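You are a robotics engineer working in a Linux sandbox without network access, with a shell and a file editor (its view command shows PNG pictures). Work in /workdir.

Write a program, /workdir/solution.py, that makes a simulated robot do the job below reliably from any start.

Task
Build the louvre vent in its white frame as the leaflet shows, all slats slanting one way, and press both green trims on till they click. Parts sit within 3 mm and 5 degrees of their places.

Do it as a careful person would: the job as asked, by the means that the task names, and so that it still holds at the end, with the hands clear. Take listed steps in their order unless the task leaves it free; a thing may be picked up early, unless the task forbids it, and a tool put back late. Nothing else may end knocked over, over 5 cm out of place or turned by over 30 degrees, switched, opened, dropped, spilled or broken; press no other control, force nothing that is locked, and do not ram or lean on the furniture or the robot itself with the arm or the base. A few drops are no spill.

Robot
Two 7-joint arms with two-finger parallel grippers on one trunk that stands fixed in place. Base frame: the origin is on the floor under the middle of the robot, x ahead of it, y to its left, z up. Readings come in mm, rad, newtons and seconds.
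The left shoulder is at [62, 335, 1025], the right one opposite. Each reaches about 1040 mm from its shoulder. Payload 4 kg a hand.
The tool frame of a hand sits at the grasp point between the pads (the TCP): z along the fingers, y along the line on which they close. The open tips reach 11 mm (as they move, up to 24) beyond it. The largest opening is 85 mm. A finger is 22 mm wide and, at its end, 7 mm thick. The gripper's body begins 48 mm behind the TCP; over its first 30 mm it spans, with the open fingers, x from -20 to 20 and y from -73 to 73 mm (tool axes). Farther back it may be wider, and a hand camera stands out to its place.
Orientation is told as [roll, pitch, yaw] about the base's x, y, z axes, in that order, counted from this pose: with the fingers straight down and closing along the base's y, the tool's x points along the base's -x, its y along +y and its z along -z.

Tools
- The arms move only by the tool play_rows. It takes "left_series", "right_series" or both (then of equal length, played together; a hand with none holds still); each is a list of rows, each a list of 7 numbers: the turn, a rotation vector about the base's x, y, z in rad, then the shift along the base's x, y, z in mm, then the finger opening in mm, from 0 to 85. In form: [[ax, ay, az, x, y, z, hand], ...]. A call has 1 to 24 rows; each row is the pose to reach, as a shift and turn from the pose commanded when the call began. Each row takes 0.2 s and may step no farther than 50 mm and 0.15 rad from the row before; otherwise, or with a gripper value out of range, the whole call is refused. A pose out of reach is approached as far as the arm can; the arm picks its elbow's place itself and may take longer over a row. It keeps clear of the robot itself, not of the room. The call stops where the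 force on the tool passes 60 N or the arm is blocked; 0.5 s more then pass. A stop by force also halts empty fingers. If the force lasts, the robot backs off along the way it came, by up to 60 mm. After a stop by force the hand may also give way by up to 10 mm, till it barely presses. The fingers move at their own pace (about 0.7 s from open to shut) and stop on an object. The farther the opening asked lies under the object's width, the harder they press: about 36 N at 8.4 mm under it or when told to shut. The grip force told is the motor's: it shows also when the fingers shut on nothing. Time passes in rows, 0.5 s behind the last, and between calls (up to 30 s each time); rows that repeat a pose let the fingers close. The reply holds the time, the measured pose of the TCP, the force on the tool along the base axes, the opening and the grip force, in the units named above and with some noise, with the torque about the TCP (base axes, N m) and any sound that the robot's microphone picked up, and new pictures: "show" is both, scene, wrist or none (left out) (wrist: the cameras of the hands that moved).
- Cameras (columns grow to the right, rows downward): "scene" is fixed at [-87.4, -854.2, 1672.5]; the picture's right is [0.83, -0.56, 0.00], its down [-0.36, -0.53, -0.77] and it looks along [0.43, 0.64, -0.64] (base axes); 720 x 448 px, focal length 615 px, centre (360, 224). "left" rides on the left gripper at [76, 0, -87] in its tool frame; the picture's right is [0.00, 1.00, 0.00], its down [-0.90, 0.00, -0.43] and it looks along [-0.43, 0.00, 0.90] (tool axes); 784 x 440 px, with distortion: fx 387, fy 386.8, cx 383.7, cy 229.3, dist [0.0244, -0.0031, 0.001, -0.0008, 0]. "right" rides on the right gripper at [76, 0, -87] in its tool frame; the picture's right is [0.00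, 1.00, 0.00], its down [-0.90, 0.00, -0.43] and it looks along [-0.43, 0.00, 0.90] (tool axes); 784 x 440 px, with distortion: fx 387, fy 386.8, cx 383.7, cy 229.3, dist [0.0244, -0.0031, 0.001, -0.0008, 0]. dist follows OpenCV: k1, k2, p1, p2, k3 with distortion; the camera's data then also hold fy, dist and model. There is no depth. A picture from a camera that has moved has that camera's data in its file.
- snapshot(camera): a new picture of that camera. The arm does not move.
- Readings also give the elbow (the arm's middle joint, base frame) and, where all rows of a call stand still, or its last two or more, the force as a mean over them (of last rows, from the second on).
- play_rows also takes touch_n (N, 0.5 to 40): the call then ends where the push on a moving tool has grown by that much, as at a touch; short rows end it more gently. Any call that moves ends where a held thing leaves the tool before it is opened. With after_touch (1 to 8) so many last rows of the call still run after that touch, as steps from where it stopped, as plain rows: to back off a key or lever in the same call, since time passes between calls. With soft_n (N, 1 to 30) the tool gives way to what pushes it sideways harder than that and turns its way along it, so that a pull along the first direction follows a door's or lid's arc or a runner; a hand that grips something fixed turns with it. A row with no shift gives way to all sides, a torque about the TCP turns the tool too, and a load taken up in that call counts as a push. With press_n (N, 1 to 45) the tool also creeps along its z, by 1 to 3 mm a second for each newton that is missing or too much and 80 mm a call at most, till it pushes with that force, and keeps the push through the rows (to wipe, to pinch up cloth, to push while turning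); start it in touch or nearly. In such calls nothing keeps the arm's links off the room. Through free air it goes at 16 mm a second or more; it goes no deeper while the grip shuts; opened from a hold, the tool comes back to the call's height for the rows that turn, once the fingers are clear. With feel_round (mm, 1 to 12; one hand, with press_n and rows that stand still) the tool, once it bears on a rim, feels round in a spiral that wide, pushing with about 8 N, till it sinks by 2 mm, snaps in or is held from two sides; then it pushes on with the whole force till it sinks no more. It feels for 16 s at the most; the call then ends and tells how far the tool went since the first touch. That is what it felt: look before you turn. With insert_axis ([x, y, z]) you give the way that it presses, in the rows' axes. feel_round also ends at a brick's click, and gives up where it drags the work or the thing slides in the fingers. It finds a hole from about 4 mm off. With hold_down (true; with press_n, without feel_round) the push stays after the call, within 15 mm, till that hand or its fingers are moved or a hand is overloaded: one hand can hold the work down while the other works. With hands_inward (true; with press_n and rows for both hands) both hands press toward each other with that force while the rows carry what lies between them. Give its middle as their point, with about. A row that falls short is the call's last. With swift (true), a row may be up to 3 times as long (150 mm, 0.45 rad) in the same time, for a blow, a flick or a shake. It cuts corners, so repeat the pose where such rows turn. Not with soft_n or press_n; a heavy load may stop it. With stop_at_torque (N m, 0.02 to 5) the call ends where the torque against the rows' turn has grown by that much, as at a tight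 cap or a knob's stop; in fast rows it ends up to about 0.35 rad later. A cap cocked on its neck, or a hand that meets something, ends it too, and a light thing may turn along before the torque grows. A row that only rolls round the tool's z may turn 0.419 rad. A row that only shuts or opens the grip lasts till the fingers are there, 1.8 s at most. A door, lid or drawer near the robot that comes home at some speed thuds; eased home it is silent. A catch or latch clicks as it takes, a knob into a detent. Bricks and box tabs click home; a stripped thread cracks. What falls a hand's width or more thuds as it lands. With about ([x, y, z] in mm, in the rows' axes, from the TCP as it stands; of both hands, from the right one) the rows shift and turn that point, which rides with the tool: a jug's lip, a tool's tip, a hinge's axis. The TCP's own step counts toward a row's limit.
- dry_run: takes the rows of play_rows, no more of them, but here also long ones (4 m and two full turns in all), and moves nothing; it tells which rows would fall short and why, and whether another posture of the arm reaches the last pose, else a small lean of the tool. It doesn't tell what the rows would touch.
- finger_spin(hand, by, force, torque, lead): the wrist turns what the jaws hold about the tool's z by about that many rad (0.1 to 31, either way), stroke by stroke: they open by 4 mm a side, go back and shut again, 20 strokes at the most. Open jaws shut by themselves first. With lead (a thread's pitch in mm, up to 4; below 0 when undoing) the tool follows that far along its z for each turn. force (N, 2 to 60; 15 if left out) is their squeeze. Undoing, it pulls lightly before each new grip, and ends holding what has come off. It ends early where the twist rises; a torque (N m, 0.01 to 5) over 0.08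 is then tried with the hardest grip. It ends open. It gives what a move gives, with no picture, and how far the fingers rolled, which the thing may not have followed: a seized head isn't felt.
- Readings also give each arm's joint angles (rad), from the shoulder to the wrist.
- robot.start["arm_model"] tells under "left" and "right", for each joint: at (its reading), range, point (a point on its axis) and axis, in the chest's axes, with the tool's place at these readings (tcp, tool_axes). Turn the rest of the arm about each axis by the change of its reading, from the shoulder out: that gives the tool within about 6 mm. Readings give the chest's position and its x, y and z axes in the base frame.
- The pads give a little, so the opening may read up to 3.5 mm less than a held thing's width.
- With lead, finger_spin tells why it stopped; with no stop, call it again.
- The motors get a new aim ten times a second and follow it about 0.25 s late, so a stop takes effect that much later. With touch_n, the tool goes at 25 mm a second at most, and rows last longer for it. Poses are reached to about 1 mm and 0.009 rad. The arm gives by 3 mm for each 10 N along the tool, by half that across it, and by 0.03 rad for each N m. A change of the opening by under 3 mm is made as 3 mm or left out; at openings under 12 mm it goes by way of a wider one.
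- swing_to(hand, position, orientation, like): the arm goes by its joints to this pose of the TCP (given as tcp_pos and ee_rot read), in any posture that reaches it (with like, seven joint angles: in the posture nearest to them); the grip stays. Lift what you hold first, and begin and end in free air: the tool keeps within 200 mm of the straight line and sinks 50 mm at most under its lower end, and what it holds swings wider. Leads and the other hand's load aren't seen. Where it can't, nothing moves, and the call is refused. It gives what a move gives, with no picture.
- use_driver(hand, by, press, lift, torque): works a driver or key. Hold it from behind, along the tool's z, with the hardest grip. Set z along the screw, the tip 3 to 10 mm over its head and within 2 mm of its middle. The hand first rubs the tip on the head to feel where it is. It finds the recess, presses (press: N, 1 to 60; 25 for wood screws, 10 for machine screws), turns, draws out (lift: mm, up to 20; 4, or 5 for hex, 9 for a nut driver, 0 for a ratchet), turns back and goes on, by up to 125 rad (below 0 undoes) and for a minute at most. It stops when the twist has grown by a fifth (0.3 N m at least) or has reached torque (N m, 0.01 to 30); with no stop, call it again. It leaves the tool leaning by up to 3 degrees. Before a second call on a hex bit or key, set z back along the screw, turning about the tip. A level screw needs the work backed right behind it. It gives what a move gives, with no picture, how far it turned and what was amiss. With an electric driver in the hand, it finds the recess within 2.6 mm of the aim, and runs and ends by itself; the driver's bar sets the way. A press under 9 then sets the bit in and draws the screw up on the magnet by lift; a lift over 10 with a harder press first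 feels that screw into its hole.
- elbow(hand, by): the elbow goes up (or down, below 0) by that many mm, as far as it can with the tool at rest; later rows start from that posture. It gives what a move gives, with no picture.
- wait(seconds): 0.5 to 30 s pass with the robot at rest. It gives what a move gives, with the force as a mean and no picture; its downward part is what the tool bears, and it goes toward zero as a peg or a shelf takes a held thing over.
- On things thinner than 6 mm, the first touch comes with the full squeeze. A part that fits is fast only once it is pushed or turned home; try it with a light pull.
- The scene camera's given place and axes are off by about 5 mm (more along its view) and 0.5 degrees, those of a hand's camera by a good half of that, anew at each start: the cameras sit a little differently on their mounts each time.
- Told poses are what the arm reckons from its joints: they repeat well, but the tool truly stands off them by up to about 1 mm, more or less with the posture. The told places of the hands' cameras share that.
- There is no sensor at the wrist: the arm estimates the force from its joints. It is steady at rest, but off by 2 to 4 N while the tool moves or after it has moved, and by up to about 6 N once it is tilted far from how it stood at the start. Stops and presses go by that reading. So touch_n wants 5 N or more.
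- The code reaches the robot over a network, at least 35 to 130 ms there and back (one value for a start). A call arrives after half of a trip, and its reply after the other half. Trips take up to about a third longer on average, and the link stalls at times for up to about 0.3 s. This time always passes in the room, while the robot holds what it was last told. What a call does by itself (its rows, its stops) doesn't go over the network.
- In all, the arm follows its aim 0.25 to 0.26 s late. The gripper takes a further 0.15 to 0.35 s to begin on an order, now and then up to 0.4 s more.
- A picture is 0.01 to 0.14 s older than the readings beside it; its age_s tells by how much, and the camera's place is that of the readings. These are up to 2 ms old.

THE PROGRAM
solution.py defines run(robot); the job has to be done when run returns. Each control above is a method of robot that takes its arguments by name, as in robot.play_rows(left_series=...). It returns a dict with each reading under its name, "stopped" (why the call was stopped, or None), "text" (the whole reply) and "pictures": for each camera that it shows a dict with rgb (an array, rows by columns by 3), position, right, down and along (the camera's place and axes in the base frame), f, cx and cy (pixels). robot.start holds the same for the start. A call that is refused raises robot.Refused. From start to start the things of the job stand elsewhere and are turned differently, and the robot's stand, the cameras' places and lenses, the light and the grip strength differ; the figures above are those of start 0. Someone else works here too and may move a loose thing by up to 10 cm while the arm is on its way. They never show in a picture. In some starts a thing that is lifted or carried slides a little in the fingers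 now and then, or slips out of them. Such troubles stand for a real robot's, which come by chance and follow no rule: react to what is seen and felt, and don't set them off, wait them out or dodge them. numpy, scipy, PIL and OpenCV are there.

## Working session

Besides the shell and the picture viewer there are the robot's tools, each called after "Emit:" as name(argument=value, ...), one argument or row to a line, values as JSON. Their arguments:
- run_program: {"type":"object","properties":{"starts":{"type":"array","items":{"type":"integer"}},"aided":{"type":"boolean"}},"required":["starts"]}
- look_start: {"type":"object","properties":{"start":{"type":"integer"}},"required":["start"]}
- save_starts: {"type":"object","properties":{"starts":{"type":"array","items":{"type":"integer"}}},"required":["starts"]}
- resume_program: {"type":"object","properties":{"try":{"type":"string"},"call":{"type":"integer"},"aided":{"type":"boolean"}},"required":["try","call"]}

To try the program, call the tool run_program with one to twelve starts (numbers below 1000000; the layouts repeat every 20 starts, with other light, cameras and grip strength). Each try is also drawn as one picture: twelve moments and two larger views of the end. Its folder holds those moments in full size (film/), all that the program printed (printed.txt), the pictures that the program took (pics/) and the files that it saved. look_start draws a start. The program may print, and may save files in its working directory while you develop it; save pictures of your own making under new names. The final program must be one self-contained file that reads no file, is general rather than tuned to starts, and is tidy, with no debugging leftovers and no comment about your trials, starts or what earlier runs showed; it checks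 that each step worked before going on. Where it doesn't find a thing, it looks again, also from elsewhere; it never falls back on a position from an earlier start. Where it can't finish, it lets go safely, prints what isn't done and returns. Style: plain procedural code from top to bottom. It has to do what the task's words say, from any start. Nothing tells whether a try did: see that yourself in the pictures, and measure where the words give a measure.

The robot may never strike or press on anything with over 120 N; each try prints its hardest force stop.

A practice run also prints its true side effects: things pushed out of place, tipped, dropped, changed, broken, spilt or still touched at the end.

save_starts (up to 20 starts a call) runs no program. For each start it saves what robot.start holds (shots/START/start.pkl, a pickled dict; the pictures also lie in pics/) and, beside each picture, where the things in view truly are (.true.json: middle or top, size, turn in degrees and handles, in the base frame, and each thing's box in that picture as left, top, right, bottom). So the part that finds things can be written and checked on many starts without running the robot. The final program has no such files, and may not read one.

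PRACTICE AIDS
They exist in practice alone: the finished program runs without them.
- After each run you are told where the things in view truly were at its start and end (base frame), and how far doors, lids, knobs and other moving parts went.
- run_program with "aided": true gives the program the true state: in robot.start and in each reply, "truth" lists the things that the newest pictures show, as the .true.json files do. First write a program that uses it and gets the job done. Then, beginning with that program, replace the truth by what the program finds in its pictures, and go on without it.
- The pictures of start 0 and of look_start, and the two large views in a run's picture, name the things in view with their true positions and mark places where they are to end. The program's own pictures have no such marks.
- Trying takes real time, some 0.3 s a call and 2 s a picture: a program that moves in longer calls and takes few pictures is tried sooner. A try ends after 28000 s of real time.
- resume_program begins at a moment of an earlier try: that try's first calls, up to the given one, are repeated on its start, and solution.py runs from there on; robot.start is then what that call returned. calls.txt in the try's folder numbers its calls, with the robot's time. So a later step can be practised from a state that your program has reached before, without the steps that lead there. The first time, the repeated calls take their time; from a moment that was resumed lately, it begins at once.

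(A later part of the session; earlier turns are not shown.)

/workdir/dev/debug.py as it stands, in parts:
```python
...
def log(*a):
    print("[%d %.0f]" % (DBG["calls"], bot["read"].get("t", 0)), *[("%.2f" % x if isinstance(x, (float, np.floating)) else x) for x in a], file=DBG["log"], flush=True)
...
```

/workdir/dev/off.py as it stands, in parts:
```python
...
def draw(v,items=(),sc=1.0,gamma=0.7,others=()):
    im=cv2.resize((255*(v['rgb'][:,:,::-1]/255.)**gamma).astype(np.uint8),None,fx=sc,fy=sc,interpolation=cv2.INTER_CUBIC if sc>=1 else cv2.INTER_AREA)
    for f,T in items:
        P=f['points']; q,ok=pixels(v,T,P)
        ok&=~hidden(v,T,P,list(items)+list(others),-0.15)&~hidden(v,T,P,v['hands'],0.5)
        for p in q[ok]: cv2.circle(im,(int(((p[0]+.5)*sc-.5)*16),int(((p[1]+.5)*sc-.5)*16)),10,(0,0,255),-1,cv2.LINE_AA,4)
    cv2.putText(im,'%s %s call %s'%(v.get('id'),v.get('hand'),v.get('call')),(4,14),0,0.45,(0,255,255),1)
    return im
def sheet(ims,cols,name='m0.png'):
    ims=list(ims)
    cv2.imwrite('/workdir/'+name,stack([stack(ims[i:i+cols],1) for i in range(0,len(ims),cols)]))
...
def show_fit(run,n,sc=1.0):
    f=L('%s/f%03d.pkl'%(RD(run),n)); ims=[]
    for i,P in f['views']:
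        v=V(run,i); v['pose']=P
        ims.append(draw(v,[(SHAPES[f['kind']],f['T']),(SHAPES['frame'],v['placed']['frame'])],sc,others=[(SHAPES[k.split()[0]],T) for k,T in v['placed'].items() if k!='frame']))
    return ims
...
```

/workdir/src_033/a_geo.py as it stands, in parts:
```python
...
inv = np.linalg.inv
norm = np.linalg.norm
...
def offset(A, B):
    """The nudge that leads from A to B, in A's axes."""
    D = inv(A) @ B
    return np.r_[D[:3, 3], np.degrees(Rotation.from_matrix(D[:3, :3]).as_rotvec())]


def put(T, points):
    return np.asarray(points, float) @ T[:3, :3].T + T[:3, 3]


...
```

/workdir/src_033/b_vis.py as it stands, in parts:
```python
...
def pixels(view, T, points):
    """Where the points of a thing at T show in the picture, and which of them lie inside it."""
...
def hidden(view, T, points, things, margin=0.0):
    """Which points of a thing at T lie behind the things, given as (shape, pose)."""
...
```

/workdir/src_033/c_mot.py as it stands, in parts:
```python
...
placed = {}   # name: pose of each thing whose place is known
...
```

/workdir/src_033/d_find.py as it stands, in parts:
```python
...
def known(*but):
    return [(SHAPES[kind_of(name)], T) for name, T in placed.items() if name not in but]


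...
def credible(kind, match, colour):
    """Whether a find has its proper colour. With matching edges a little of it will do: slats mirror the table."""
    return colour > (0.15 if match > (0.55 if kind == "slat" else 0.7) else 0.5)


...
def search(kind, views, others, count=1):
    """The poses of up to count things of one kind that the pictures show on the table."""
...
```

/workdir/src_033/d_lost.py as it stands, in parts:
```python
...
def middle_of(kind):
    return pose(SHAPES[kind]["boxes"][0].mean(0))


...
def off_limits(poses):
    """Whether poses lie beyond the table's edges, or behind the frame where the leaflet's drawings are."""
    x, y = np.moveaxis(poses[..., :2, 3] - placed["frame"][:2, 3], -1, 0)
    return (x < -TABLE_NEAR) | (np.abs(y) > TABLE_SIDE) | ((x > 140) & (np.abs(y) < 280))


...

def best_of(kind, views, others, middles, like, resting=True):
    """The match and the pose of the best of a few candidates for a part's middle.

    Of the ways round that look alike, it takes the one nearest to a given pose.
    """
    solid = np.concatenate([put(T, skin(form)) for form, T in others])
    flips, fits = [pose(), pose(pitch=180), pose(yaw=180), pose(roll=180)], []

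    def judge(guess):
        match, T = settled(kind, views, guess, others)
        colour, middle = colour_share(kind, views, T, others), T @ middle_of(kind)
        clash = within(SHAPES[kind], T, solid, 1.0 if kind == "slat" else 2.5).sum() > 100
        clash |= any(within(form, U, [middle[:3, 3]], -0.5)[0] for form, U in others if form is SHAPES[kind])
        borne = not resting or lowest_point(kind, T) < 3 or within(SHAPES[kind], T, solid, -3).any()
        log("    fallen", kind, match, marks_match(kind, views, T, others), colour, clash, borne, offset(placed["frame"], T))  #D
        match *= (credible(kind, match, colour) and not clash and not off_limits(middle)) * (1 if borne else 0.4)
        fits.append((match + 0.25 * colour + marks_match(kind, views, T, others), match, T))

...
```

Emit:
run_program(
  starts=[2,8,11,15,16,19,13,5],
)

```text
start 2: the program ran to its end; ended at 1139 s after 488 calls; force stops 0; side effects: none; picture: runs/034_start2/film.png
truly, at the start (base frame, mm): insect screen middle [531.0, 285.0, 749.0], turned -3.0 degrees; slat holder middle [436.0, -53.0, 762.0], turned -82.0 degrees; slat holder middle [374.0, -37.0, 762.0], turned -93.0 degrees; louvre slat middle [399.0, -332.0, 769.0], turned 0.0 degrees; louvre slat middle [433.0, -332.0, 769.0], turned 0.0 degrees; louvre slat middle [467.0, -332.0, 769.0], turned 0.0 degrees; louvre slat middle [501.0, -332.0, 769.0], turned 0.0 degrees; louvre slat middle [535.0, -332.0, 769.0], turned 0.0 degrees; louvre slat middle [569.0, -332.0, 769.0], turned 0.0 degrees; louvre slat middle [603.0, -332.0, 769.0], turned 0.0 degrees; louvre slat middle [637.0, -332.0, 769.0], turned 0.0 degrees; cover trim middle [550.0, 167.0, 746.0], turned 1.0 degrees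; cover trim middle [491.0, -229.0, 746.0], turned 3.0 degrees; louvre frame middle [558.0, -30.0, 775.0], turned -90.0 degrees
truly, at the end (base frame, mm): insect screen middle [559.0, -29.0, 752.0], turned -90.0 degrees; slat holder middle [614.0, -28.0, 765.0], turned -90.0 degrees; slat holder middle [503.0, -28.0, 765.0], turned -90.0 degrees; louvre slat middle [558.0, 83.0, 782.0], turned 90.0 degrees; louvre slat middle [558.0, 51.0, 782.0], turned 90.0 degrees; louvre slat middle [558.0, 19.0, 782.0], turned 90.0 degrees; louvre slat middle [558.0, -13.0, 782.0], turned -90.0 degrees; louvre slat middle [552.0, -215.0, 762.0], turned 90.0 degrees; louvre slat middle [570.0, -332.0, 769.0], turned 0.0 degrees; louvre slat middle [603.0, -332.0, 769.0], turned 0.0 degrees; louvre slat middle [637.0, -332.0, 769.0], turned 0.0 degrees; cover trim middle [550.0, 167.0, 746.0], turned 1.0 degrees; cover trim middle [490.0, -199.0, 746.0], turned -2.0 degrees; louvre frame middle [558.0, -29.0, 775.0], turned -90.0 degrees
Not done: slat 5, slat 6, slat 7, slat 8, trim far, trim near

start 8: the program ran to its end; ended at 939 s after 457 calls; force stops 0; side effects: none; picture: runs/034_start8/film.png
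truly, at the start (base frame, mm): insect screen middle [424.0, 282.0, 749.0], turned -6.0 degrees; slat holder middle [289.0, -59.0, 762.0], turned 101.0 degrees; slat holder middle [362.0, -25.0, 762.0], turned 89.0 degrees; louvre slat middle [349.0, -332.0, 769.0], turned 0.0 degrees; louvre slat middle [383.0, -332.0, 769.0], turned 0.0 degrees; louvre slat middle [417.0, -332.0, 769.0], turned 0.0 degrees; louvre slat middle [451.0, -332.0, 769.0], turned 0.0 degrees; louvre slat middle [485.0, -332.0, 769.0], turned 0.0 degrees; louvre slat middle [519.0, -332.0, 769.0], turned 0.0 degrees; louvre slat middle [553.0, -332.0, 769.0], turned 0.0 degrees; louvre slat middle [587.0, -332.0, 769.0], turned 0.0 degrees; cover trim middle [447.0, 185.0, 746.0], turned -2.0 degrees; cover trim middle [575.0, -230.0, 746.0], turned 2.0 degrees; louvre frame middle [508.0, -30.0, 775.0], turned -90.0 degrees; louvre leaflet middle [761.0, 55.0, 873.0], turned -96.0 degrees
truly, at the end (base frame, mm): insect screen middle [509.0, -30.0, 752.0], turned -90.0 degrees; slat holder middle [454.0, -29.0, 765.0], turned -90.0 degrees; slat holder middle [565.0, -29.0, 765.0], turned -90.0 degrees; louvre slat middle [509.0, 82.0, 782.0], turned -90.0 degrees; louvre slat middle [509.0, 50.0, 782.0], turned 90.0 degrees; louvre slat middle [509.0, 18.0, 782.0], turned 90.0 degrees; louvre slat middle [508.0, -14.0, 782.0], turned 90.0 degrees; louvre slat middle [508.0, -46.0, 782.0], turned 90.0 degrees; louvre slat middle [508.0, -78.0, 782.0], turned 90.0 degrees; louvre slat middle [509.0, -110.0, 782.0], turned 90.0 degrees; louvre slat middle [509.0, -142.0, 782.0], turned -90.0 degrees; cover trim middle [454.0, -30.0, 809.0], turned -90.0 degrees; cover trim middle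 [563.0, -30.0, 809.0], turned -90.0 degrees; louvre frame middle [509.0, -30.0, 775.0], turned -90.0 degrees
The vent is built.

start 11: the program ran to its end; ended at 1439 s after 512 calls; force stops 0; side effects: none; picture: runs/034_start11/film.png
truly, at the start (base frame, mm): insect screen middle [498.0, 333.0, 749.0], turned -8.0 degrees; slat holder middle [405.0, 41.0, 762.0], turned -97.0 degrees; slat holder middle [484.0, 28.0, 762.0], turned -82.0 degrees; louvre slat middle [449.0, -282.0, 769.0], turned 0.0 degrees; louvre slat middle [483.0, -282.0, 769.0], turned 0.0 degrees; louvre slat middle [517.0, -282.0, 769.0], turned 0.0 degrees; louvre slat middle [551.0, -282.0, 769.0], turned 0.0 degrees; louvre slat middle [585.0, -282.0, 769.0], turned 0.0 degrees; louvre slat middle [619.0, -282.0, 769.0], turned 0.0 degrees; louvre slat middle [653.0, -282.0, 769.0], turned 0.0 degrees; louvre slat middle [687.0, -282.0, 769.0], turned 0.0 degrees; cover trim middle [541.0, 225.0, 746.0], turned -1.0 degrees; cover trim middle [541.0, -170.0, 746.0], turned -1.0 degrees; louvre frame middle [608.0, 20.0, 775.0], turned -90.0 degrees
truly, at the end (base frame, mm): insect screen middle [609.0, 21.0, 752.0], turned 90.0 degrees; slat holder middle [554.0, 21.0, 765.0], turned -90.0 degrees; slat holder middle [665.0, 22.0, 765.0], turned -90.0 degrees; louvre slat middle [609.0, 133.0, 782.0], turned 90.0 degrees; louvre slat middle [610.0, 101.0, 782.0], turned 90.0 degrees; louvre slat middle [610.0, 69.0, 782.0], turned 90.0 degrees; louvre slat middle [610.0, 37.0, 782.0], turned 90.0 degrees; louvre slat middle [428.0, -101.0, 741.0], turned 58.0 degrees; louvre slat middle [609.0, 5.0, 782.0], turned 90.0 degrees; louvre slat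 middle [609.0, -27.0, 782.0], turned 90.0 degrees; louvre slat middle [610.0, -59.0, 782.0], turned 90.0 degrees; cover trim middle [541.0, 225.0, 746.0], turned -1.0 degrees; cover trim middle [517.0, -127.0, 746.0], turned -39.0 degrees
Not done: slat 8, trim far, trim near

start 15: the program ran to its end; ended at 811 s after 403 calls; force stops 0; side effects: none; picture: runs/034_start15/film.png
truly, at the start (base frame, mm): insect screen middle [484.0, 335.0, 749.0], turned -172.0 degrees; slat holder middle [329.0, 100.0, 762.0], turned -94.0 degrees; slat holder middle [447.0, -1.0, 762.0], turned -90.0 degrees; louvre slat middle [399.0, -282.0, 769.0], turned 0.0 degrees; louvre slat middle [433.0, -282.0, 769.0], turned 0.0 degrees; louvre slat middle [467.0, -282.0, 769.0], turned 0.0 degrees; louvre slat middle [501.0, -282.0, 769.0], turned 0.0 degrees; louvre slat middle [535.0, -282.0, 769.0], turned 0.0 degrees; louvre slat middle [569.0, -282.0, 769.0], turned 0.0 degrees; louvre slat middle [603.0, -282.0, 769.0], turned 0.0 degrees; louvre slat middle [637.0, -282.0, 769.0], turned 0.0 degrees; cover trim middle [534.0, 225.0, 746.0], turned 0.0 degrees; cover trim middle [539.0, -175.0, 746.0], turned 0.0 degrees; louvre frame middle [558.0, 20.0, 775.0], turned -90.0 degrees; louvre leaflet middle [834.0, -39.0, 873.0], turned -93.0 degrees
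truly, at the end (base frame, mm): insect screen middle [559.0, 20.0, 752.0], turned -90.0 degrees; slat holder middle [504.0, 21.0, 765.0], turned -90.0 degrees; slat holder middle [614.0, 21.0, 765.0], turned -90.0 degrees; louvre slat middle [559.0, 132.0, 782.0], turned 90.0 degrees; louvre slat middle [559.0, 100.0, 782.0], turned 90.0 degrees; louvre slat middle [559.0, 68.0, 782.0], turned 90.0 degrees; louvre slat middle [559.0, 36.0, 782.0], turned 90.0 degrees; louvre slat middle [559.0, -28.0, 782.0], turned -90.0 degrees; louvre slat middle [560.0, 4.0, 782.0], turned 90.0 degrees; louvre slat middle [560.0, -60.0, 782.0], turned 90.0 degrees; louvre slat middle [559.0, -92.0, 782.0], turned 90.0 degrees; cover trim middle [504.0, 20.0, 809.0], turned 90.0 degrees; cover trim middle [613.0, 21.0, 809.0], turned -90.0 degrees
The vent is built.

start 16: the program ran to its end; ended at 1444 s after 514 calls; force stops 0; side effects: lv slat3 on the floor; picture: runs/034_start16/film.png
truly, at the start (base frame, mm): insect screen middle [566.0, 213.0, 749.0], turned -1.0 degrees; slat holder middle [487.0, -66.0, 762.0], turned -86.0 degrees; slat holder middle [547.0, -50.0, 762.0], turned -87.0 degrees; louvre slat middle [499.0, -382.0, 769.0], turned 0.0 degrees; louvre slat middle [533.0, -382.0, 769.0], turned 0.0 degrees; louvre slat middle [567.0, -382.0, 769.0], turned 0.0 degrees; louvre slat middle [601.0, -382.0, 769.0], turned 0.0 degrees; louvre slat middle [635.0, -382.0, 769.0], turned 0.0 degrees; louvre slat middle [669.0, -382.0, 769.0], turned 0.0 degrees; louvre slat middle [703.0, -382.0, 769.0], turned 0.0 degrees; louvre slat middle [737.0, -382.0, 769.0], turned 0.0 degrees; cover trim middle [607.0, 132.0, 746.0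], turned 2.0 degrees; cover trim middle [597.0, -282.0, 746.0], turned 2.0 degrees; louvre frame middle [658.0, -80.0, 775.0], turned -90.0 degrees
truly, at the end (base frame, mm): insect screen middle [658.0, -81.0, 752.0], turned 90.0 degrees; slat holder middle [601.0, -79.0, 765.0], turned -90.0 degrees; slat holder middle [712.0, -80.0, 765.0], turned -90.0 degrees; louvre slat middle [658.0, 32.0, 782.0], turned 90.0 degrees; louvre slat middle [658.0, 0.0, 782.0], turned 90.0 degrees; louvre slat middle [657.0, -32.0, 782.0], turned 90.0 degrees; louvre slat middle [637.0, -382.0, 769.0], turned 0.0 degrees; louvre slat middle [669.0, -382.0, 769.0], turned 0.0 degrees; louvre slat middle [703.0, -382.0, 769.0], turned 0.0 degrees; louvre slat middle [737.0, -382.0, 769.0], turned 0.0 degrees; cover trim middle [607.0, 132.0, 746.0], turned 2.0 degrees; cover trim middle [597.0, -282.0, 746.0], turned 2.0 degrees; louvre frame middle [657.0, -79.0, 775.0], turned -90.0 degrees
Not done: slat 4, slat 5, slat 6, slat 7, slat 8, trim far, trim near

start 19: the program ran to its end; ended at 945 s after 447 calls; force stops 0; side effects: none; picture: runs/034_start19/film.png
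truly, at the start (base frame, mm): insect screen middle [487.0, 221.0, 749.0], turned -8.0 degrees; slat holder middle [399.0, -113.0, 762.0], turned 91.0 degrees; slat holder middle [449.0, -78.0, 762.0], turned -91.0 degrees; louvre slat middle [399.0, -382.0, 769.0], turned 0.0 degrees; louvre slat middle [433.0, -382.0, 769.0], turned 0.0 degrees; louvre slat middle [467.0, -382.0, 769.0], turned 0.0 degrees; louvre slat middle [501.0, -382.0, 769.0], turned 0.0 degrees; louvre slat middle [535.0, -382.0, 769.0], turned 0.0 degrees; louvre slat middle [569.0, -382.0, 769.0], turned 0.0 degrees; louvre slat middle [603.0, -382.0, 769.0], turned 0.0 degrees; louvre slat middle [637.0, -382.0, 769.0], turned 0.0 degrees; cover trim middle [516.0, 119.0, 746.0], turned 4.0 degrees; cover trim middle [518.0, -282.0, 746.0], turned 0.0 degrees; louvre frame middle [558.0, -80.0, 775.0], turned -90.0 degrees
truly, at the end (base frame, mm): insect screen middle [559.0, -81.0, 752.0], turned -90.0 degrees; slat holder middle [504.0, -80.0, 765.0], turned -90.0 degrees; slat holder middle [614.0, -80.0, 765.0], turned -90.0 degrees; louvre slat middle [560.0, 32.0, 782.0], turned 90.0 degrees; louvre slat middle [559.0, 0.0, 782.0], turned 90.0 degrees; louvre slat middle [559.0, -32.0, 782.0], turned 90.0 degrees; louvre slat middle [559.0, -64.0, 782.0], turned 90.0 degrees; louvre slat middle [560.0, -96.0, 782.0], turned 90.0 degrees; louvre slat middle [560.0, -128.0, 782.0], turned 90.0 degrees; louvre slat middle [560.0, -160.0, 782.0], turned 90.0 degrees; louvre slat middle [559.0, -192.0, 782.0], turned 90.0 degrees; cover trim middle [613.0, -80.0, 809.0], turned -90.0 degrees; cover trim middle [504.0, -80.0, 809.0], turned -90.0 degrees; louvre frame middle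 [559.0, -80.0, 775.0], turned -90.0 degrees; louvre leaflet middle [829.0, -115.0, 873.0], turned -98.0 degrees
The vent is built.

start 13: the program ran to its end; ended at 1569 s after 586 calls; force stops 0; side effects: none; picture: runs/034_start13/film.png
truly, at the start (base frame, mm): insect screen middle [475.0, 287.0, 749.0], turned -7.0 degrees; slat holder middle [349.0, -39.0, 762.0], turned -82.0 degrees; slat holder middle [423.0, -24.0, 762.0], turned -91.0 degrees; louvre slat middle [399.0, -332.0, 769.0], turned 0.0 degrees; louvre slat middle [433.0, -332.0, 769.0], turned 0.0 degrees; louvre slat middle [467.0, -332.0, 769.0], turned 0.0 degrees; louvre slat middle [501.0, -332.0, 769.0], turned 0.0 degrees; louvre slat middle [535.0, -332.0, 769.0], turned 0.0 degrees; louvre slat middle [569.0, -332.0, 769.0], turned 0.0 degrees; louvre slat middle [603.0, -332.0, 769.0], turned 0.0 degrees; louvre slat middle [637.0, -332.0, 769.0], turned 0.0 degrees; cover trim middle [565.0, 174.0, 746.0], turned -6.0 degrees; cover trim middle [490.0, -242.0, 746.0], turned 0.0 degrees; louvre frame middle [558.0, -30.0, 775.0], turned -90.0 degrees
truly, at the end (base frame, mm): insect screen middle [558.0, -31.0, 752.0], turned -90.0 degrees; slat holder middle [503.0, -29.0, 765.0], turned -90.0 degrees; slat holder middle [614.0, -29.0, 765.0], turned -90.0 degrees; louvre slat middle [558.0, 82.0, 782.0], turned 90.0 degrees; louvre slat middle [558.0, 50.0, 782.0], turned 90.0 degrees; louvre slat middle [559.0, -142.0, 782.0], turned -90.0 degrees; louvre slat middle [558.0, 18.0, 782.0], turned 90.0 degrees; louvre slat middle [558.0, -14.0, 782.0], turned 90.0 degrees; louvre slat middle [558.0, -46.0, 782.0], turned 90.0 degrees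; louvre slat middle [559.0, -78.0, 782.0], turned 90.0 degrees; louvre slat middle [559.0, -110.0, 782.0], turned 90.0 degrees; cover trim middle [613.0, -30.0, 809.0], turned 90.0 degrees; cover trim middle [504.0, -30.0, 809.0], turned 90.0 degrees; louvre frame middle [558.0, -30.0, 775.0], turned -90.0 degrees
The vent is built.

start 5: the program ran to its end; ended at 1064 s after 492 calls; force stops 0; side effects: none; picture: runs/034_start5/film.png
truly, at the start (base frame, mm): insect screen middle [474.0, 424.0, 749.0], turned 12.0 degrees; slat holder middle [395.0, 135.0, 762.0], turned 90.0 degrees; slat holder middle [428.0, 107.0, 762.0], turned -89.0 degrees; louvre slat middle [399.0, -182.0, 769.0], turned 0.0 degrees; louvre slat middle [433.0, -182.0, 769.0], turned 0.0 degrees; louvre slat middle [467.0, -182.0, 769.0], turned 0.0 degrees; louvre slat middle [501.0, -182.0, 769.0], turned 0.0 degrees; louvre slat middle [535.0, -182.0, 769.0], turned 0.0 degrees; louvre slat middle [569.0, -182.0, 769.0], turned 0.0 degrees; louvre slat middle [603.0, -182.0, 769.0], turned 0.0 degrees; louvre slat middle [637.0, -182.0, 769.0], turned 0.0 degrees; cover trim middle [521.0, 311.0, 746.0], turned -2.0 degrees; cover trim middle [493.0, -90.0, 746.0], turned 1.0 degrees; louvre frame middle [558.0, 120.0, 775.0], turned -90.0 degrees; louvre leaflet middle [850.0, 156.0, 873.0], turned -82.0 degrees
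truly, at the end (base frame, mm): insect screen middle [559.0, 119.0, 752.0], turned 90.0 degrees; slat holder middle [504.0, 121.0, 765.0], turned -90.0 degrees; slat holder middle [614.0, 121.0, 765.0], turned -90.0 degrees; louvre slat middle [560.0, 232.0, 782.0], turned 90.0 degrees; louvre slat middle [559.0, 200.0, 782.0], turned 90.0 degrees; louvre slat middle [559.0, 168.0, 782.0], turned 90.0 degrees; louvre slat middle [559.0, 136.0, 782.0], turned 90.0 degrees; louvre slat middle [560.0, 104.0, 782.0], turned 90.0 degrees; louvre slat middle [559.0, 72.0, 782.0], turned 90.0 degrees; louvre slat middle [559.0, 40.0, 782.0], turned 90.0 degrees; louvre slat middle [559.0, 8.0, 782.0], turned 90.0 degrees; cover trim middle [613.0, 120.0, 809.0], turned 90.0 degrees; cover trim middle [504.0, 120.0, 809.0], turned 90.0 degrees; louvre frame middle [559.0, 120.0, 775.0], turned -90.0 degrees
The vent is built.
```

```bash
cd /workdir && dev/lg 034_start2 "STEP slat 5" "anchor\|refine\|fallen\|bred\|held slat\|slid\|before\|after" | cut -c1-135 | head -70
```

```text
[276 641] STEP slat 5
[276 641]   plan slat loose 4 2.17 right side 0 [ 0.    0.    0.   12.   40.   16.   89.93]
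[276 641]   plan slat loose 4 2.17 right side 0 [ 0.    0.    0.   12.   40.   16.   89.93]
[280 649]   near look slat loose 4 0.83 [ 1.58 -0.11 -0.2   0.    5.21  0.1 ]
[283 653]   still there 0.90 0.94 [-0.17  0.29  0.03 -0.1   0.03  0.04]
[284 654]   at grip [-0.18 -0.13 -0.01 -0.05 -0.01  0.06] [-2.0, 0.3, 1.0]
[285 655]   still there 0.90 0.86 [-0.23  0.26  0.16 -0.07  0.38  0.04]
[286 657]   gap 2.80 30.70 [-2.2, 0.4, 1.1]
[286 657]   way out [  16    5 4568  625   22   25]
[287 661] drop at 18
[290 668]    reply play_rows ['INJECTED DROP']
[291 671]    reply play_rows ['stopped in row 12 (right hand): the held thing left the tool; the commanded pose is now the measured one
[291 671]   LOST slat [ -2.59 -66.21  91.86  21.5  -21.58  87.69]
[302 692]   FOUND slat 0.68 [-24.04 -79.7   13.53  -8.35 -19.82   2.95] up [ 0.33 -0.15  0.93]
[302 692]   plan slat loose 0 7.29 right side 0 [-24.25   0.     0.     6.     8.81   7.31  92.91]
[303 714]   UNTWIST right [0.639, 0.522, 1.1, 1.44, -0.466, 1.461, -1.114]
[306 721]   near look slat loose 0 0.87 [-1.   10.66  0.33  0.02  0.12 -5.2 ]
[306 721]   plan slat loose 0 10.12 right side 0 [-24.25   0.    27.    12.     5.93   4.43  86.06]
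[308 724]   near look slat loose 0 0.88 [6.27 3.79 0.06 0.01 0.21 2.75]
[308 724]   plan slat loose 0 6.38 right side 0 [-8.08  0.    9.   12.    8.21  6.71 89.81]
[310 728]   near look slat loose 0 1.00 [-1.94 -3.17  0.05  0.01  0.07 -1.74]
[313 731]   still there 0.93 0.97 [ 1.03 -0.34 -0.56  0.08  0.69  1.04]
[314 733]   at grip [-0.12 -0.22  0.39  0.14 -0.11 -0.21] [0.0, 0.0, 0.4]
[315 734]   still there 0.90 0.98 [-0.71 -0.69 -0.16  0.24 -0.23  0.18]
[316 736]   gap 0.00 28.50 [-0.4, 0.0, 0.0]
[326 750]   FOUND slat 0.79 [-33.52 -58.91   8.46  -0.5   13.25   0.09] up [-0.23 -0.01  0.97]
[326 750]   plan slat loose 0 3.47 right side 0 [ 0.    0.    0.   12.   28.16 16.   90.01]
[328 772]   near look slat loose 0 0.90 [-5.21  5.12 -0.56 -0.03 -0.09  0.2 ]
[328 772]   plan slat loose 0 4.06 right side 0 [ 0.    0.    0.   12.   13.56 12.06 90.22]
[330 774]   near look slat loose 0 0.61 [-0.2   3.47 -0.06 -0.01 -0.17 -0.08]
[333 778]   still there 0.72 0.98 [ 0.52  0.36  0.07 -0.07  0.01  0.16]
[334 780]   at grip [-0.12  0.27  0.41 -0.01 -0.2   0.12] [-2.0, -0.2, 1.0]
[335 780]   still there 0.75 0.98 [-0.14  0.07  0.03 -0.01  0.16 -0.02]
[336 782]   gap 0.00 28.60 [-2.4, -0.3, 0.8]
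[346 796]   FOUND slat 0.86 [-34.37 -57.98   1.09  -1.72   8.02   0.15] up [-0.14 -0.03  0.99]
[346 796]   plan slat loose 0 4.12 right side 0 [ 0.    0.    0.    6.   18.34 16.   90.07]
[348 813]   near look slat loose 0 0.90 [-4.41  5.77 -0.16 -0.01 -0.02 -0.08]
[348 813]   plan slat loose 0 7.53 right side 0 [-8.08  0.    9.   12.    6.41  4.91 89.86]
[350 816]   near look slat loose 0 0.94 [ 4.34 -8.36 -0.16  0.02  0.01  0.22]
[350 816]   plan slat loose 0 4.77 right side 0 [-8.08  0.    0.   12.   10.25  8.75 90.21]
[352 818]   near look slat loose 0 0.90 [-4.04  8.58 -0.12 -0.02 -0.02 -0.22]
[355 822]   still there 0.68 0.98 [ 1.57  0.01  0.02 -0.02  0.37  0.26]
[356 824]    reply play_rows ["stopped in row 1 (right hand): TOUCH"]
[356 824]   at grip [ 0.31  0.93 -5.8  -0.3   0.21 -0.  ] [-0.3, -0.7, 1.0]
[365 837]   FOUND slat 0.76 [-37.46 -44.04   1.47  -0.14   8.32  -0.  ] up [-0.14 -0.    0.99]
[365 837]   plan slat loose 0 7.52 right side 0 [-8.08  0.    0.    5.   13.5   6.5  89.92]
[367 860]   near look slat loose 0 0.89 [-1.9   9.7  -0.07 -0.01  0.01  0.26]
[367 860]   plan slat loose 0 8.82 right side 0 [ 8.08  0.    9.    5.    7.12  5.62 90.17]
[369 862]   near look slat loose 0 0.92 [  4.66 -10.39  -0.21   0.01   0.01   0.04]
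[369 862]   plan slat loose 0 4.52 right side 0 [ 0.    0.    0.    6.   18.52 16.   90.22]
[371 864]   near look slat loose 0 0.92 [-4.07  7.95 -0.5  -0.04 -0.01 -0.03]
[374 868]   still there 0.61 0.98 [-0.63 -0.02  0.    0.   -0.12  0.04]
[375 870]    reply play_rows ["stopped in row 1 (right hand): TOUCH"]
[375 870]   at grip [ -0.28  -0.73 -13.14  -0.04  -0.16   0.21] [-0.8, -1.2, 2.7]
[384 883]   FOUND slat 0.84 [-33.36 -69.65   9.37  -0.22   7.97   0.05] up [-0.14 -0.    0.99]
[384 883]   plan slat loose 0 3.53 right side 0 [ 8.08  0.    0.   12.   15.9  14.4  89.98]
[387 909]   near look slat loose 0 0.93 [ 1.67  0.74 -0.25 -0.05 -0.16  0.15]
[390 913]   still there 0.98 0.98 [ 0.24 -0.06  0.58 -0.01  0.13  0.08]
[391 915]   at grip [-0.27 -0.27  0.18  0.13 -0.03  0.21] [-1.2, 0.0, 1.1]
[392 916]   still there 0.99 0.97 [ 0.18 -0.2  -0.05 -0.05  0.14 -0.  ]
[393 917]   gap 0.00 28.80 [-1.2, 0.0, 1.1]
[404 934]   FOUND slat 0.86 [-30.79 -58.07  -2.37   1.13   7.47   0.08] up [-0.13  0.02  0.99]
[404 934]   plan slat loose 0 4.51 right side 0 [ 0.    0.    0.   12.   15.02 13.52 90.  ]
[406 953]   UNTWIST right [0.604, 0.492, 1.018, 1.44, -0.419, 1.44, -1.154]
[409 960]   near look slat loose 0 1.00 [-2.59 -0.89 -0.26  0.03 -8.35  0.1 ]
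[409 960]   plan slat loose 0 14.47 right side 0 [-16.17   0.    36.     5.     5.28   3.78  90.11]
[412 967]   near look slat loose 0 0.84 [13.19 10.92 -0.19  0.02  0.04  0.14]
[412 967]   plan slat loose 0 4.22 right side 0 [-8.08  0.    0.    6.   30.64 16.   90.25]
[415 971]   near look slat loose 0 0.96 [-6.28  5.86  0.08 -0.01 -0.03 -0.17]
[418 975]   still there 0.97 0.97 [ 1.1  -0.73  0.06  0.16  0.12  0.03]
```

```bash
cd /workdir && dev/lg 034_start16 "STEP slat 4" "anchor\|refine\|fallen\|bred\|held slat\|slid\|before\|after\|not found" | cut -c1-135 | head -40
```

```text
[151 320] STEP slat 4
[151 320]   plan slat loose 3 2.57 right side 0 [ 0.    0.    0.   12.   40.   16.   90.06]
[151 320]   plan slat loose 3 2.57 right side 0 [ 0.    0.    0.   12.   40.   16.   90.06]
[155 328]   near look slat loose 3 0.89 [ 1.06  0.31 -0.15  0.01  0.02  0.12]
[158 333]   still there 0.86 0.96 [-0.55  0.42  0.21 -0.1  -0.07 -0.08]
[159 335]   at grip [-0.26 -0.15 -0.19  0.11  0.05 -0.02] [0.2, -1.2, -0.1]
[160 335]   still there 0.79 0.95 [-0.03  0.26  0.22 -0.09 -0.01  0.05]
[161 337]   gap 2.90 34.20 [0.1, -1.3, 0.0]
[161 337]   way out [   0    5 1164  661   40   25]
[161 337] drop at 11
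[164 345]    reply play_rows ['heard: thud, thud', 'INJECTED DROP']
[164 345]   LOST slat [ -56.04 -302.29   92.24   -0.16   -0.38   44.81]
[240 570]   UNTWIST right [0.71, 0.609, 1.307, 1.442, -0.59, 1.531, -1.0]
[249 586]   FOUND slat 0.56 [ -4.14 129.25  30.33  37.66 -30.17  73.12] up [0.69 0.15 0.71]
[274 671]   FOUND slat 0.75 [-23.79 -56.54  -6.13   2.91  -4.22   0.3 ] up [0.07 0.05 1.  ]
[274 671]   plan slat loose 0 3.51 right side 0 [ 0.    0.    0.   12.   14.39 12.89 90.42]
[277 696]   near look slat loose 0 0.94 [-1.53 -0.53  0.31  0.01 -0.01 -0.24]
[280 700]   still there 1.00 0.98 [-1.89 -0.07 -0.09 -0.09 -0.16  0.18]
[281 702]   at grip [-0.27 -0.25 -0.01  0.16  0.01  0.18] [0.2, 0.0, 1.1]
[282 703]   still there 1.00 0.98 [-0.26 -0.56 -0.15  0.11  0.04 -0.04]
[283 704]   gap 0.00 31.80 [-0.1, -0.1, 1.2]
[294 722]   FOUND slat 0.88 [-29.98 -46.75   1.7    0.49  -0.01   0.26] up [0.   0.01 1.  ]
[294 722]   plan slat loose 0 5.65 right side 0 [ 8.08  0.    0.    6.   14.31 12.81 90.39]
[297 738]   near look slat loose 0 0.90 [-8.22 -7.9  -0.02  0.03 -0.04 -0.15]
[297 738]   plan slat loose 0 None
[297 738]   DRAG right [-78.13  44.67   0.  ] -18.48
[302 780]    reply play_rows ['stopped in row 18 (right hand): the arm was blocked; the commanded pose is now the measured one']
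[302 780]   dragged [-4.03  5.11 -9.03] [6.1, 0.0, -0.7]
[312 798]   FOUND slat 0.89 [-34.74 -77.79 -12.15  -3.12  -4.11  -0.34] up [ 0.07 -0.05  1.  ]
[312 798]   plan slat loose 0 43.92 right side 0 [-24.25   0.    27.     5.     5.63   4.13  89.78]
[314 819]    reply play_rows ['right hand out of reach, approached as far as the arm can: row 13 (row 13: joint 6 at its end (1 is at t
[314 819]   SHORT right [ 0.54 -5.08 -1.39 -2.19  0.2  -0.03]
[315 820]    reply play_rows ['right hand out of reach, approached as far as the arm can: row 1 (row 1: joint 5, 6 at its end (1 is at 
[315 820]   SHORT right [ 0.94 -5.04 -1.71 -2.19  0.15 -0.05]
[316 821]   near look slat loose 0 0.80 [ 0.65 -3.86 -0.16 -0.01  4.12  0.46]
[317 822]    reply play_rows ['right hand out of reach, approached as far as the arm can: row 1 (row 1: joint 5, 6 at its end (1 is at 
[317 822]   SHORT right [  3.87 -49.77  -1.96  -6.32   0.41  -0.43]
[318 823]    reply play_rows ['right hand out of reach, approached as far as the arm can: row 1 (row 1: joint 5, 6 at its end (1 is at 
[318 823]   SHORT right [  3.27 -48.76  -3.03  -6.2    0.41  -0.43]
[319 824]    reply play_rows ['right hand out of reach, approached as far as the arm can: row 1 (row 1: joint 5, 6 at its end (1 is at 
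```

```bash
cd /workdir && python3 - <<'E'
import sys
sys.argv=['x']
from dev.off import *
import glob
run='034_start2'
views={L(f)['call']:int(f[-7:-4]) for f in glob.glob(f'runs/{run}/v*.pkl')}
sel=[views[k] for k in sorted(views) if 292<=k<=302]
print(sel)
sheet(show_fit(run,sel[0],1.0),2)
E
grep "^\[302 " runs/034_start2/log.txt | grep -v anchor | cut -c1-140 | sort -k5 -n -r | head -8
```

```text
[92, 93, 94, 95]
[302 692]   FOUND slat 0.68 [-24.04 -79.7   13.53  -8.35 -19.82   2.95] up [ 0.33 -0.15  0.93]
[302 692]     fallen slat 0.68 0.00 0.99 False True [-24.04 -79.7   13.53  -8.35 -19.82   2.95]
[302 692]     fallen slat 0.67 0.00 0.99 False True [-24.72 -79.92  12.41 -10.28 -19.07   3.48]
[302 692]     fallen slat 0.65 0.00 0.99 False False [-35.44 -74.1   13.5   -1.95   6.2   -1.2 ]
[302 692]     fallen slat 0.64 0.00 0.99 False True [-29.04 -83.27  11.45  -8.01 -16.76   1.89]
[302 692]     fallen slat 0.63 0.00 0.99 False True [-24.74 -77.51  10.09  -6.54  -7.86  -1.12]
[302 692]     fallen slat 0.63 0.00 0.99 False True [-23.46 -87.11  12.22  -8.27 -21.05   2.66]
[302 692]     fallen slat 0.63 0.00 0.99 False True [-18.97 -90.58   9.65  -5.59 -20.44  -1.36]
```

View /workdir/m0.png

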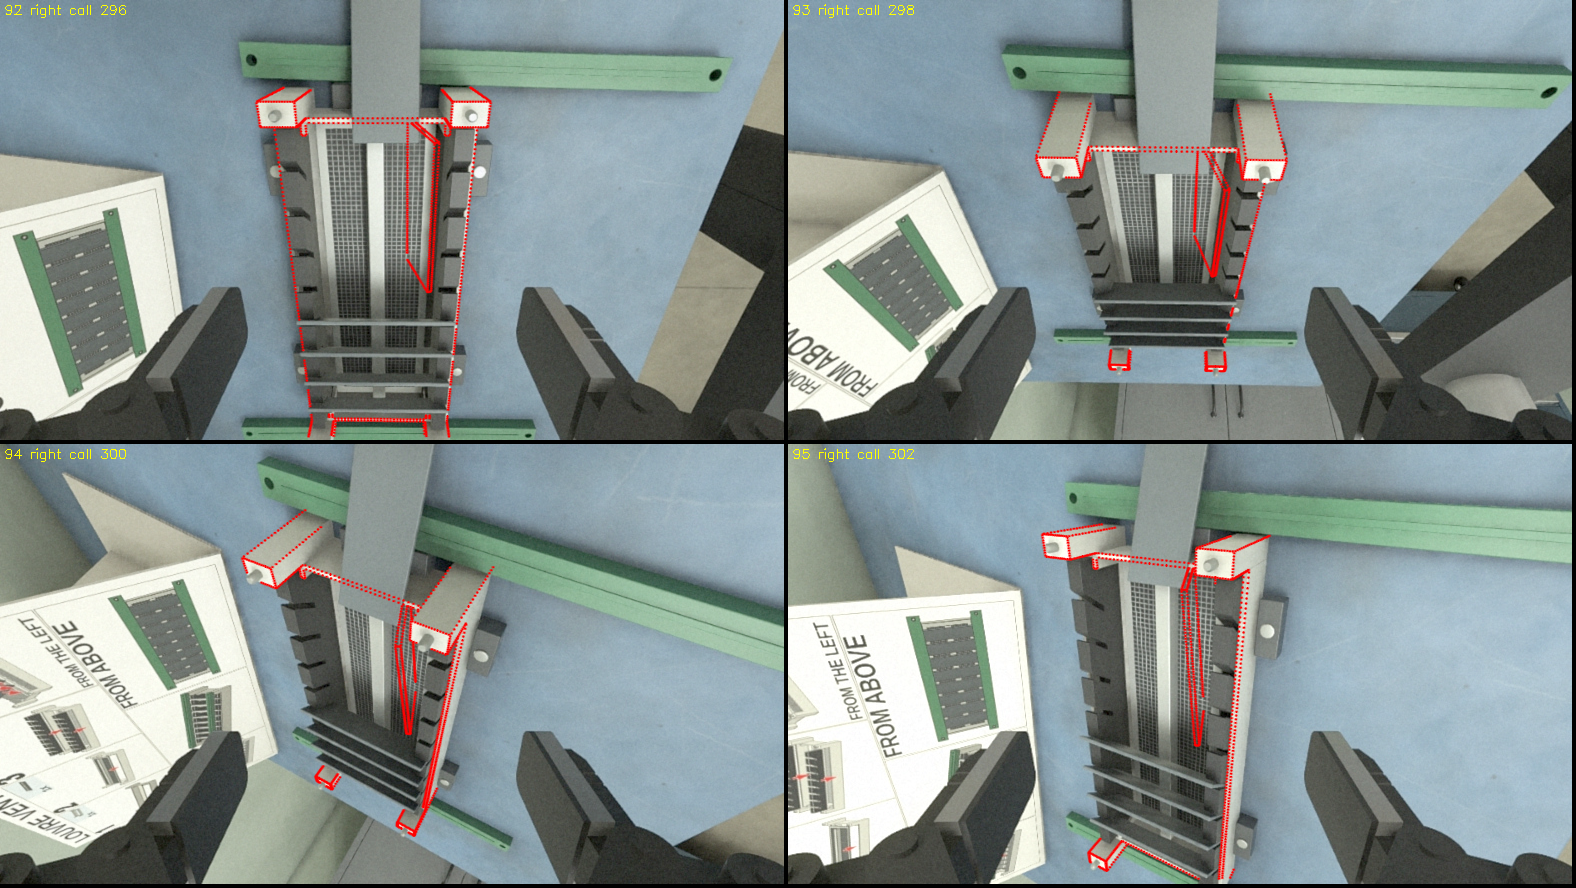

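```bash
cd /workdir && python3 - <<'E'
from dev.ed import *
sub(l,'''def best_of(''','''def plain_share(views, T, others):
    """How much of the faces of a slat at T looks plain, as a real one does and the screen's mesh doesn't."""
    face = np.array([(0, y, z) for y in np.linspace(-54, 54, 28) for z in np.linspace(9, 33, 7)])
    plain, seen = 0.0, 1.0
    for view in views:
        q, ok = pixels(view, T, face)
        q = np.rint(q[ok & ~hidden(view, T, face, others + view["hands"], 1.0)]).astype(int)
        patches = np.array([view["image"][q[:, 1] + v, q[:, 0] + u, 1] for u in (-1, 0, 1) for v in (-1, 0, 1)])
        eye = put(inv(T @ middle_of("slat")), view["pose"][:3, 3])
        weight = max(0.0, abs(eye[0]) / norm(eye) - 0.1)
        plain += weight * np.sum(np.ptp(patches, axis=0) < 0.08 * (patches.mean(0) + 40))
        seen += weight * len(q)
    return plain / seen


def best_of(''')
E
cat > dev/t_plain.py <<'E'
import sys
sys.argv=['x']
from dev.off import *
import glob,re
for f in sorted(glob.glob('runs/02[1-9]*/log.txt')+glob.glob('runs/03*/log.txt')):
    run=f.split('/')[1]; txt=open(f).read()
    ms=list(re.finditer(r'\[(\d+) \d+\]   (FOUND|not found|in giver) (slat )?([\d.]+) \[(.*?)\]',txt))
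    ms=[m for m in ms if (m.group(3) or m.group(2)=='in giver') and float(m.group(4))>=0.45]
    if not ms: continue
    notes={}
    for g in glob.glob(f'runs/{run}/f*.pkl'):
        n=L(g)
        if n['kind']=='slat' and 'guess' not in n and len(n['views']) in (2,4): notes[L(f'runs/{run}/v%03d.pkl'%n['views'][-1][0])['call']]=n
    for m in ms:
        n=notes.get(int(m.group(1)))
        if not n: continue
        views=[dict(V(run,i),pose=P) for i,P in n['views']]
        placed.clear(); placed.update(views[-1]['placed'])
        p=plain_share(views,n['T'],known())
        mid=offset(placed['frame'],n['T']@middle_of('slat'))[:3]
        nxt=re.search(r'gap ([\d.]+)|FOUND|not found',txt[m.end():])
        print('%.2f'%p,run,m.group(1),m.group(2),m.group(4),np.rint(mid),nxt.group(0) if nxt else None)
E
python3 -m dev.t_plain > plain.txt; wc -l plain.txt; sort -n plain.txt | awk '$1<0.86' | cut -c1-110
```

```text
206 plain.txt
0.00 024_start27 266 FOUND 0.75 [-22. -17.  30.] gap 0.00
0.00 024_start27 295 FOUND 0.75 [-26. -31.  29.] FOUND
0.00 024_start27 311 FOUND 0.75 [-33.   8.  27.] gap 0.00
0.00 024_start27 332 FOUND 0.82 [-28. -19.  25.] gap 0.00
0.00 024_start27 367 FOUND 0.80 [24. -9. 23.] FOUND
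0.00 024_start27 375 FOUND 0.78 [24. -2. 21.] gap 0.00
0.00 024_start27 398 FOUND 0.83 [21. -2. 25.] gap 0.00
0.00 024_start27 426 FOUND 0.82 [24. -6. 25.] gap 0.00
0.00 034_start16 274 FOUND 0.75 [-25. -58.  15.] gap 0.00
0.00 034_start16 294 FOUND 0.88 [-30. -47.  23.] FOUND
0.00 034_start16 359 FOUND 0.73 [-40. -76.  21.] not found
0.00 034_start16 453 FOUND 0.86 [-23. -32.  10.] FOUND
0.00 034_start2 326 FOUND 0.79 [-29. -59.  29.] gap 0.00
0.00 034_start2 346 FOUND 0.86 [-31. -57.  22.] FOUND
0.00 034_start2 365 FOUND 0.76 [-34. -44.  22.] FOUND
0.00 034_start2 384 FOUND 0.84 [-30. -70.  30.] gap 0.00
0.00 034_start2 404 FOUND 0.86 [-28. -58.  18.] gap 0.00
0.00 034_start2 432 FOUND 0.85 [-25. -40.  18.] gap 0.00
0.00 034_start2 458 FOUND 0.82 [-28. -41.  22.] FOUND
0.00 034_start2 475 FOUND 0.73 [-31. -70.  33.] gap 0.00
0.01 034_start16 445 FOUND 0.64 [-20. -35.  36.] FOUND
0.01 034_start16 468 FOUND 0.63 [-35. -68.  38.] gap 0.00
0.03 034_start16 336 FOUND 0.77 [-36. -35.  21.] gap 0.00
0.05 034_start2 302 FOUND 0.68 [-31. -77.  33.] gap 0.00
0.20 034_start16 486 FOUND 0.80 [-48. -78.  22.] FOUND
0.24 034_start16 507 FOUND 0.78 [-43. -78.  28.] None
0.28 024_start27 352 FOUND 0.77 [-38.  35.   7.] FOUND
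0.30 034_start16 312 FOUND 0.89 [-36. -77.   9.] FOUND
0.34 024_start27 258 FOUND 0.70 [ -6. -80.  51.] FOUND
0.57 031_start9 530 FOUND 0.56 [134.  63.  18.] not found
0.74 031_start9 522 not found 0.46 [ 0. -6. 23.] FOUND
0.75 021_start1 434 FOUND 0.67 [ 269. -153.   55.] None
0.75 030_start50 133 FOUND 0.80 [-125. -305.   29.] gap 2.70
0.77 031_start17 304 FOUND 0.85 [ -20. -304.    2.] gap 3.30
0.78 021_start1 345 FOUND 0.57 [ 197. -144.   55.] gap 0.00
0.79 021_start1 331 FOUND 0.56 [ 192. -152.   59.] FOUND
0.79 024_start31 199 FOUND 0.85 [ -58. -302.   29.] gap 2.90
0.79 030_start54 265 FOUND 0.81 [  79. -297.   30.] gap 2.90
0.79 031_start9 273 FOUND 0.84 [ -57. -303.   30.] gap 2.90
0.80 021_start1 368 FOUND 0.57 [ 199. -152.   59.] FOUND
0.80 021_start1 414 FOUND 0.68 [ 258. -163.   61.] FOUND
0.80 024_start27 106 FOUND 0.72 [-159. -297.   23.] gap 2.80
0.81 023_start1 335 FOUND 0.57 [ 215. -217.    3.] FOUND
0.82 021_start1 392 FOUND 0.59 [ 235. -157.   58.] FOUND
0.82 024_start20 196 FOUND 0.82 [ -23. -295.   30.] gap 2.90
0.82 030_start50 243 FOUND 0.85 [  11. -303.   29.] gap 2.70
0.83 021_start3 240 not found 0.48 [-122. -253.   21.] FOUND
0.83 024_start27 141 not found 0.51 [-280.   93.    7.] not found
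0.84 024_start27 193 not found 0.45 [-280.  184.    2.] not found
0.84 032_start9 306 FOUND 0.83 [  79. -296.   29.] gap 2.90
0.85 023_start1 373 FOUND 0.57 [ 215. -217.    5.] FOUND
0.85 024_start27 159 not found 0.54 [-282.   93.   -1.] not found
```

```bash
cd /workdir && python3 - <<'E'
from dev.ed import *
sub(l,'''        match *= (credible(kind, match, colour) and not clash and not off_limits(middle)) * (1 if borne else 0.4)
''','''        real = credible(kind, match, colour) and (kind != "slat" or plain_share(views, T, others) > 0.6)
        match *= (real and not clash and not off_limits(middle)) * (1 if borne else 0.4)
''')
E
dev/ev 034_start11 100 | grep -v "CLOSE" | cut -c1-130 | tail -62
```

```text
[343 809] plan slat loose 0 None
[343 809] plan slat loose 0 None
[343 809] plan slat loose 0 None
[365 858] plan slat loose 0 None
[365 858] plan slat loose 0 None
[365 858] plan slat loose 0 None
[365 858] plan slat loose 0 None
[365 858] DRAG right [15. 0.19 0. ] -10.82
[382 923] FOUND slat 0.85 [ -6.86 -207.43 2.3 75.93 77.96 -63.93] up [-0.98 -0.01 -0.18]
[382 923] plan slat loose 0 None
[382 923] plan slat loose 0 None
[382 923] plan slat loose 0 None
[382 923] plan slat loose 0 None
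[382 923] DRAG right [-49.99 -0.74 0. ] -10.58
[397 981] FOUND slat 0.86 [ -53.1 -208.59 1.76 71.11 73.14 -66.9 ] up [-1. -0.01 -0.07]
[397 981] plan slat loose 0 None
[397 981] plan slat loose 0 None
[397 981] plan slat loose 0 None
[397 981] plan slat loose 0 None
[397 981] DRAG right [15. 0.29 0. ] -7.74
[412 1038] FOUND slat 0.85 [ -39.78 -208.49 1.35 69.8 71.88 -67.81] up [-1. -0.01 -0.04]
[412 1038] plan slat loose 0 None
[412 1038] plan slat loose 0 None
[412 1038] plan slat loose 0 None
[412 1038] plan slat loose 0 None
[412 1038] DRAG right [-15. -0.29 0. ] -10.16
[427 1094] FOUND slat 0.91 [ -54.32 -209.75 1.81 72.23 72.64 -66.39] up [-1. 0.01 -0.08]
[427 1094] plan slat loose 0 None
[427 1094] plan slat loose 0 None
[427 1094] plan slat loose 0 None
[427 1094] plan slat loose 0 None
[427 1094] DRAG right [50. 0.55 0. ] -10.28
[442 1151] FOUND slat 0.81 [ -9.98 -208.54 2.1 67.7 67.45 -69.31] up [-1. 0.01 0.04]
[442 1151] plan slat loose 0 None
[442 1151] plan slat loose 0 None
[442 1151] plan slat loose 0 None
[442 1151] plan slat loose 0 None
[442 1151] DRAG right [-25. -0.23 0. ] -7.49
[457 1209] FOUND slat 0.88 [ -31.92 -208.25 1.85 71.64 73.57 -66.77] up [-1. -0.01 -0.08]
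[457 1209] plan slat loose 0 None
[457 1209] plan slat loose 0 None
[457 1209] plan slat loose 0 None
[457 1209] plan slat loose 0 None
[457 1209] DRAG right [-15. -0.25 0. ] -9.47
[472 1265] FOUND slat 0.82 [ -44.48 -208.74 1.11 67.83 68.92 -69.27] up [-1. -0. 0.02]
[472 1265] plan slat loose 0 None
[472 1265] plan slat loose 0 None
[472 1265] plan slat loose 0 None
[472 1265] plan slat loose 0 None
[472 1265] DRAG right [-50. -0.7 0. ] -9.97
[487 1323] FOUND slat 0.87 [ -86.06 -209.9 2.24 72.26 68.93 -67.01] up [-1. 0.04 -0.04]
[487 1323] plan slat loose 0 None
[487 1323] plan slat loose 0 None
[487 1323] plan slat loose 0 None
[487 1323] plan slat loose 0 None
[487 1323] DRAG right [-25. 0.24 0. ] -11.67
[502 1380] FOUND slat 0.86 [-105.4 -208.29 0.3 70.43 -71.07 69.25] up [ 1. -0.01 -0.03]
[502 1380] plan slat loose 0 None
[502 1380] plan slat loose 0 None
[502 1380] plan slat loose 0 None
[502 1380] plan slat loose 0 None
[502 1380] DRAG right [-70.6 120.89 0. ] -9.40
```

```bash
cd /workdir && dev/ev 034_start11 100 | grep -v "CLOSE\|None" | cut -c1-130 | head -16; python3 - <<'E'
import sys
sys.argv=['x']
from dev.off import *
import glob
run='034_start11'
views={L(f)['call']:int(f[-7:-4]) for f in glob.glob(f'runs/{run}/v*.pkl')}
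a=[views[k] for k in sorted(views) if 404<=k<=412]
v=V(run,a[-1]); 
for k,T in v['placed'].items(): print(k,offset(v['placed']['frame'],T)) if 'slat' not in k else 0
sheet([draw(V(run,i),sc=1.0) for i in (a[0],a[2])],2)
E
```

```text
== 034_start11 Not done: slat 8, trim far, trim near 
[166 347] LOST slat [ -28.11 -148.55 91.01 12.8 -12.79 90.1 ]
[177 367] FOUND slat 0.66 [ -39.24 -160.21 1.27 43.23 -45.56 80.52] up [ 0.84 -0.01 0.54]
[196 420] FOUND slat 0.67 [ -39.19 -160.24 1.29 43.01 -45.38 80.68] up [ 0.84 -0.01 0.55]
[215 473] FOUND slat 0.70 [ -39.47 -161.23 1.97 46.15 -47.37 79.84] up [ 0.87 -0. 0.5 ]
[230 522] FOUND slat 0.71 [ -39.46 -160.48 0.8 43.02 -44.1 81.1 ] up [ 0.83 -0. 0.56]
[231 546] UNTWIST right [0.649, 0.532, 1.127, 1.438, -0.478, 1.471, -1.105]
[252 582] FOUND slat 0.69 [ -38.85 -160.48 0.84 43.28 -44.04 81.28] up [ 0.83 -0. 0.56]
[287 672] LOST slat [ -11.49 -164.63 91.06 12.91 -12.56 89.69]
[298 692] FOUND slat 0.85 [ -18.06 -208.79 2.71 70.33 70.35 -67.37] up [-1. 0.01 -0.03]
[365 858] DRAG right [15. 0.19 0. ] -10.82
[382 923] FOUND slat 0.85 [ -6.86 -207.43 2.3 75.93 77.96 -63.93] up [-0.98 -0.01 -0.18]
[382 923] DRAG right [-49.99 -0.74 0. ] -10.58
[397 981] FOUND slat 0.86 [ -53.1 -208.59 1.76 71.11 73.14 -66.9 ] up [-1. -0.01 -0.07]
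[397 981] DRAG right [15. 0.29 0. ] -7.74
[412 1038] FOUND slat 0.85 [ -39.78 -208.49 1.35 69.8 71.88 -67.81] up [-1. -0.01 -0.04]
frame [ 0.  0.  0.  0.  0. -0.]
trim loose 0 [-66.49 204.48  -0.17  -0.01  -0.    88.75]
trim loose 1 [ -67.68 -194.33   -0.05    0.09   -0.1   -90.6 ]
rack [ -40.35 -302.46    0.82   -0.18   -0.07   -0.09]
screen [   0.14   -0.32    2.97   -0.31   -0.34 -179.98]
holder far [55.1   0.73  2.82  0.04 -0.12 -0.18]
holder near [-55.34  -0.33   2.79  -0.06  -0.27   0.12]
```

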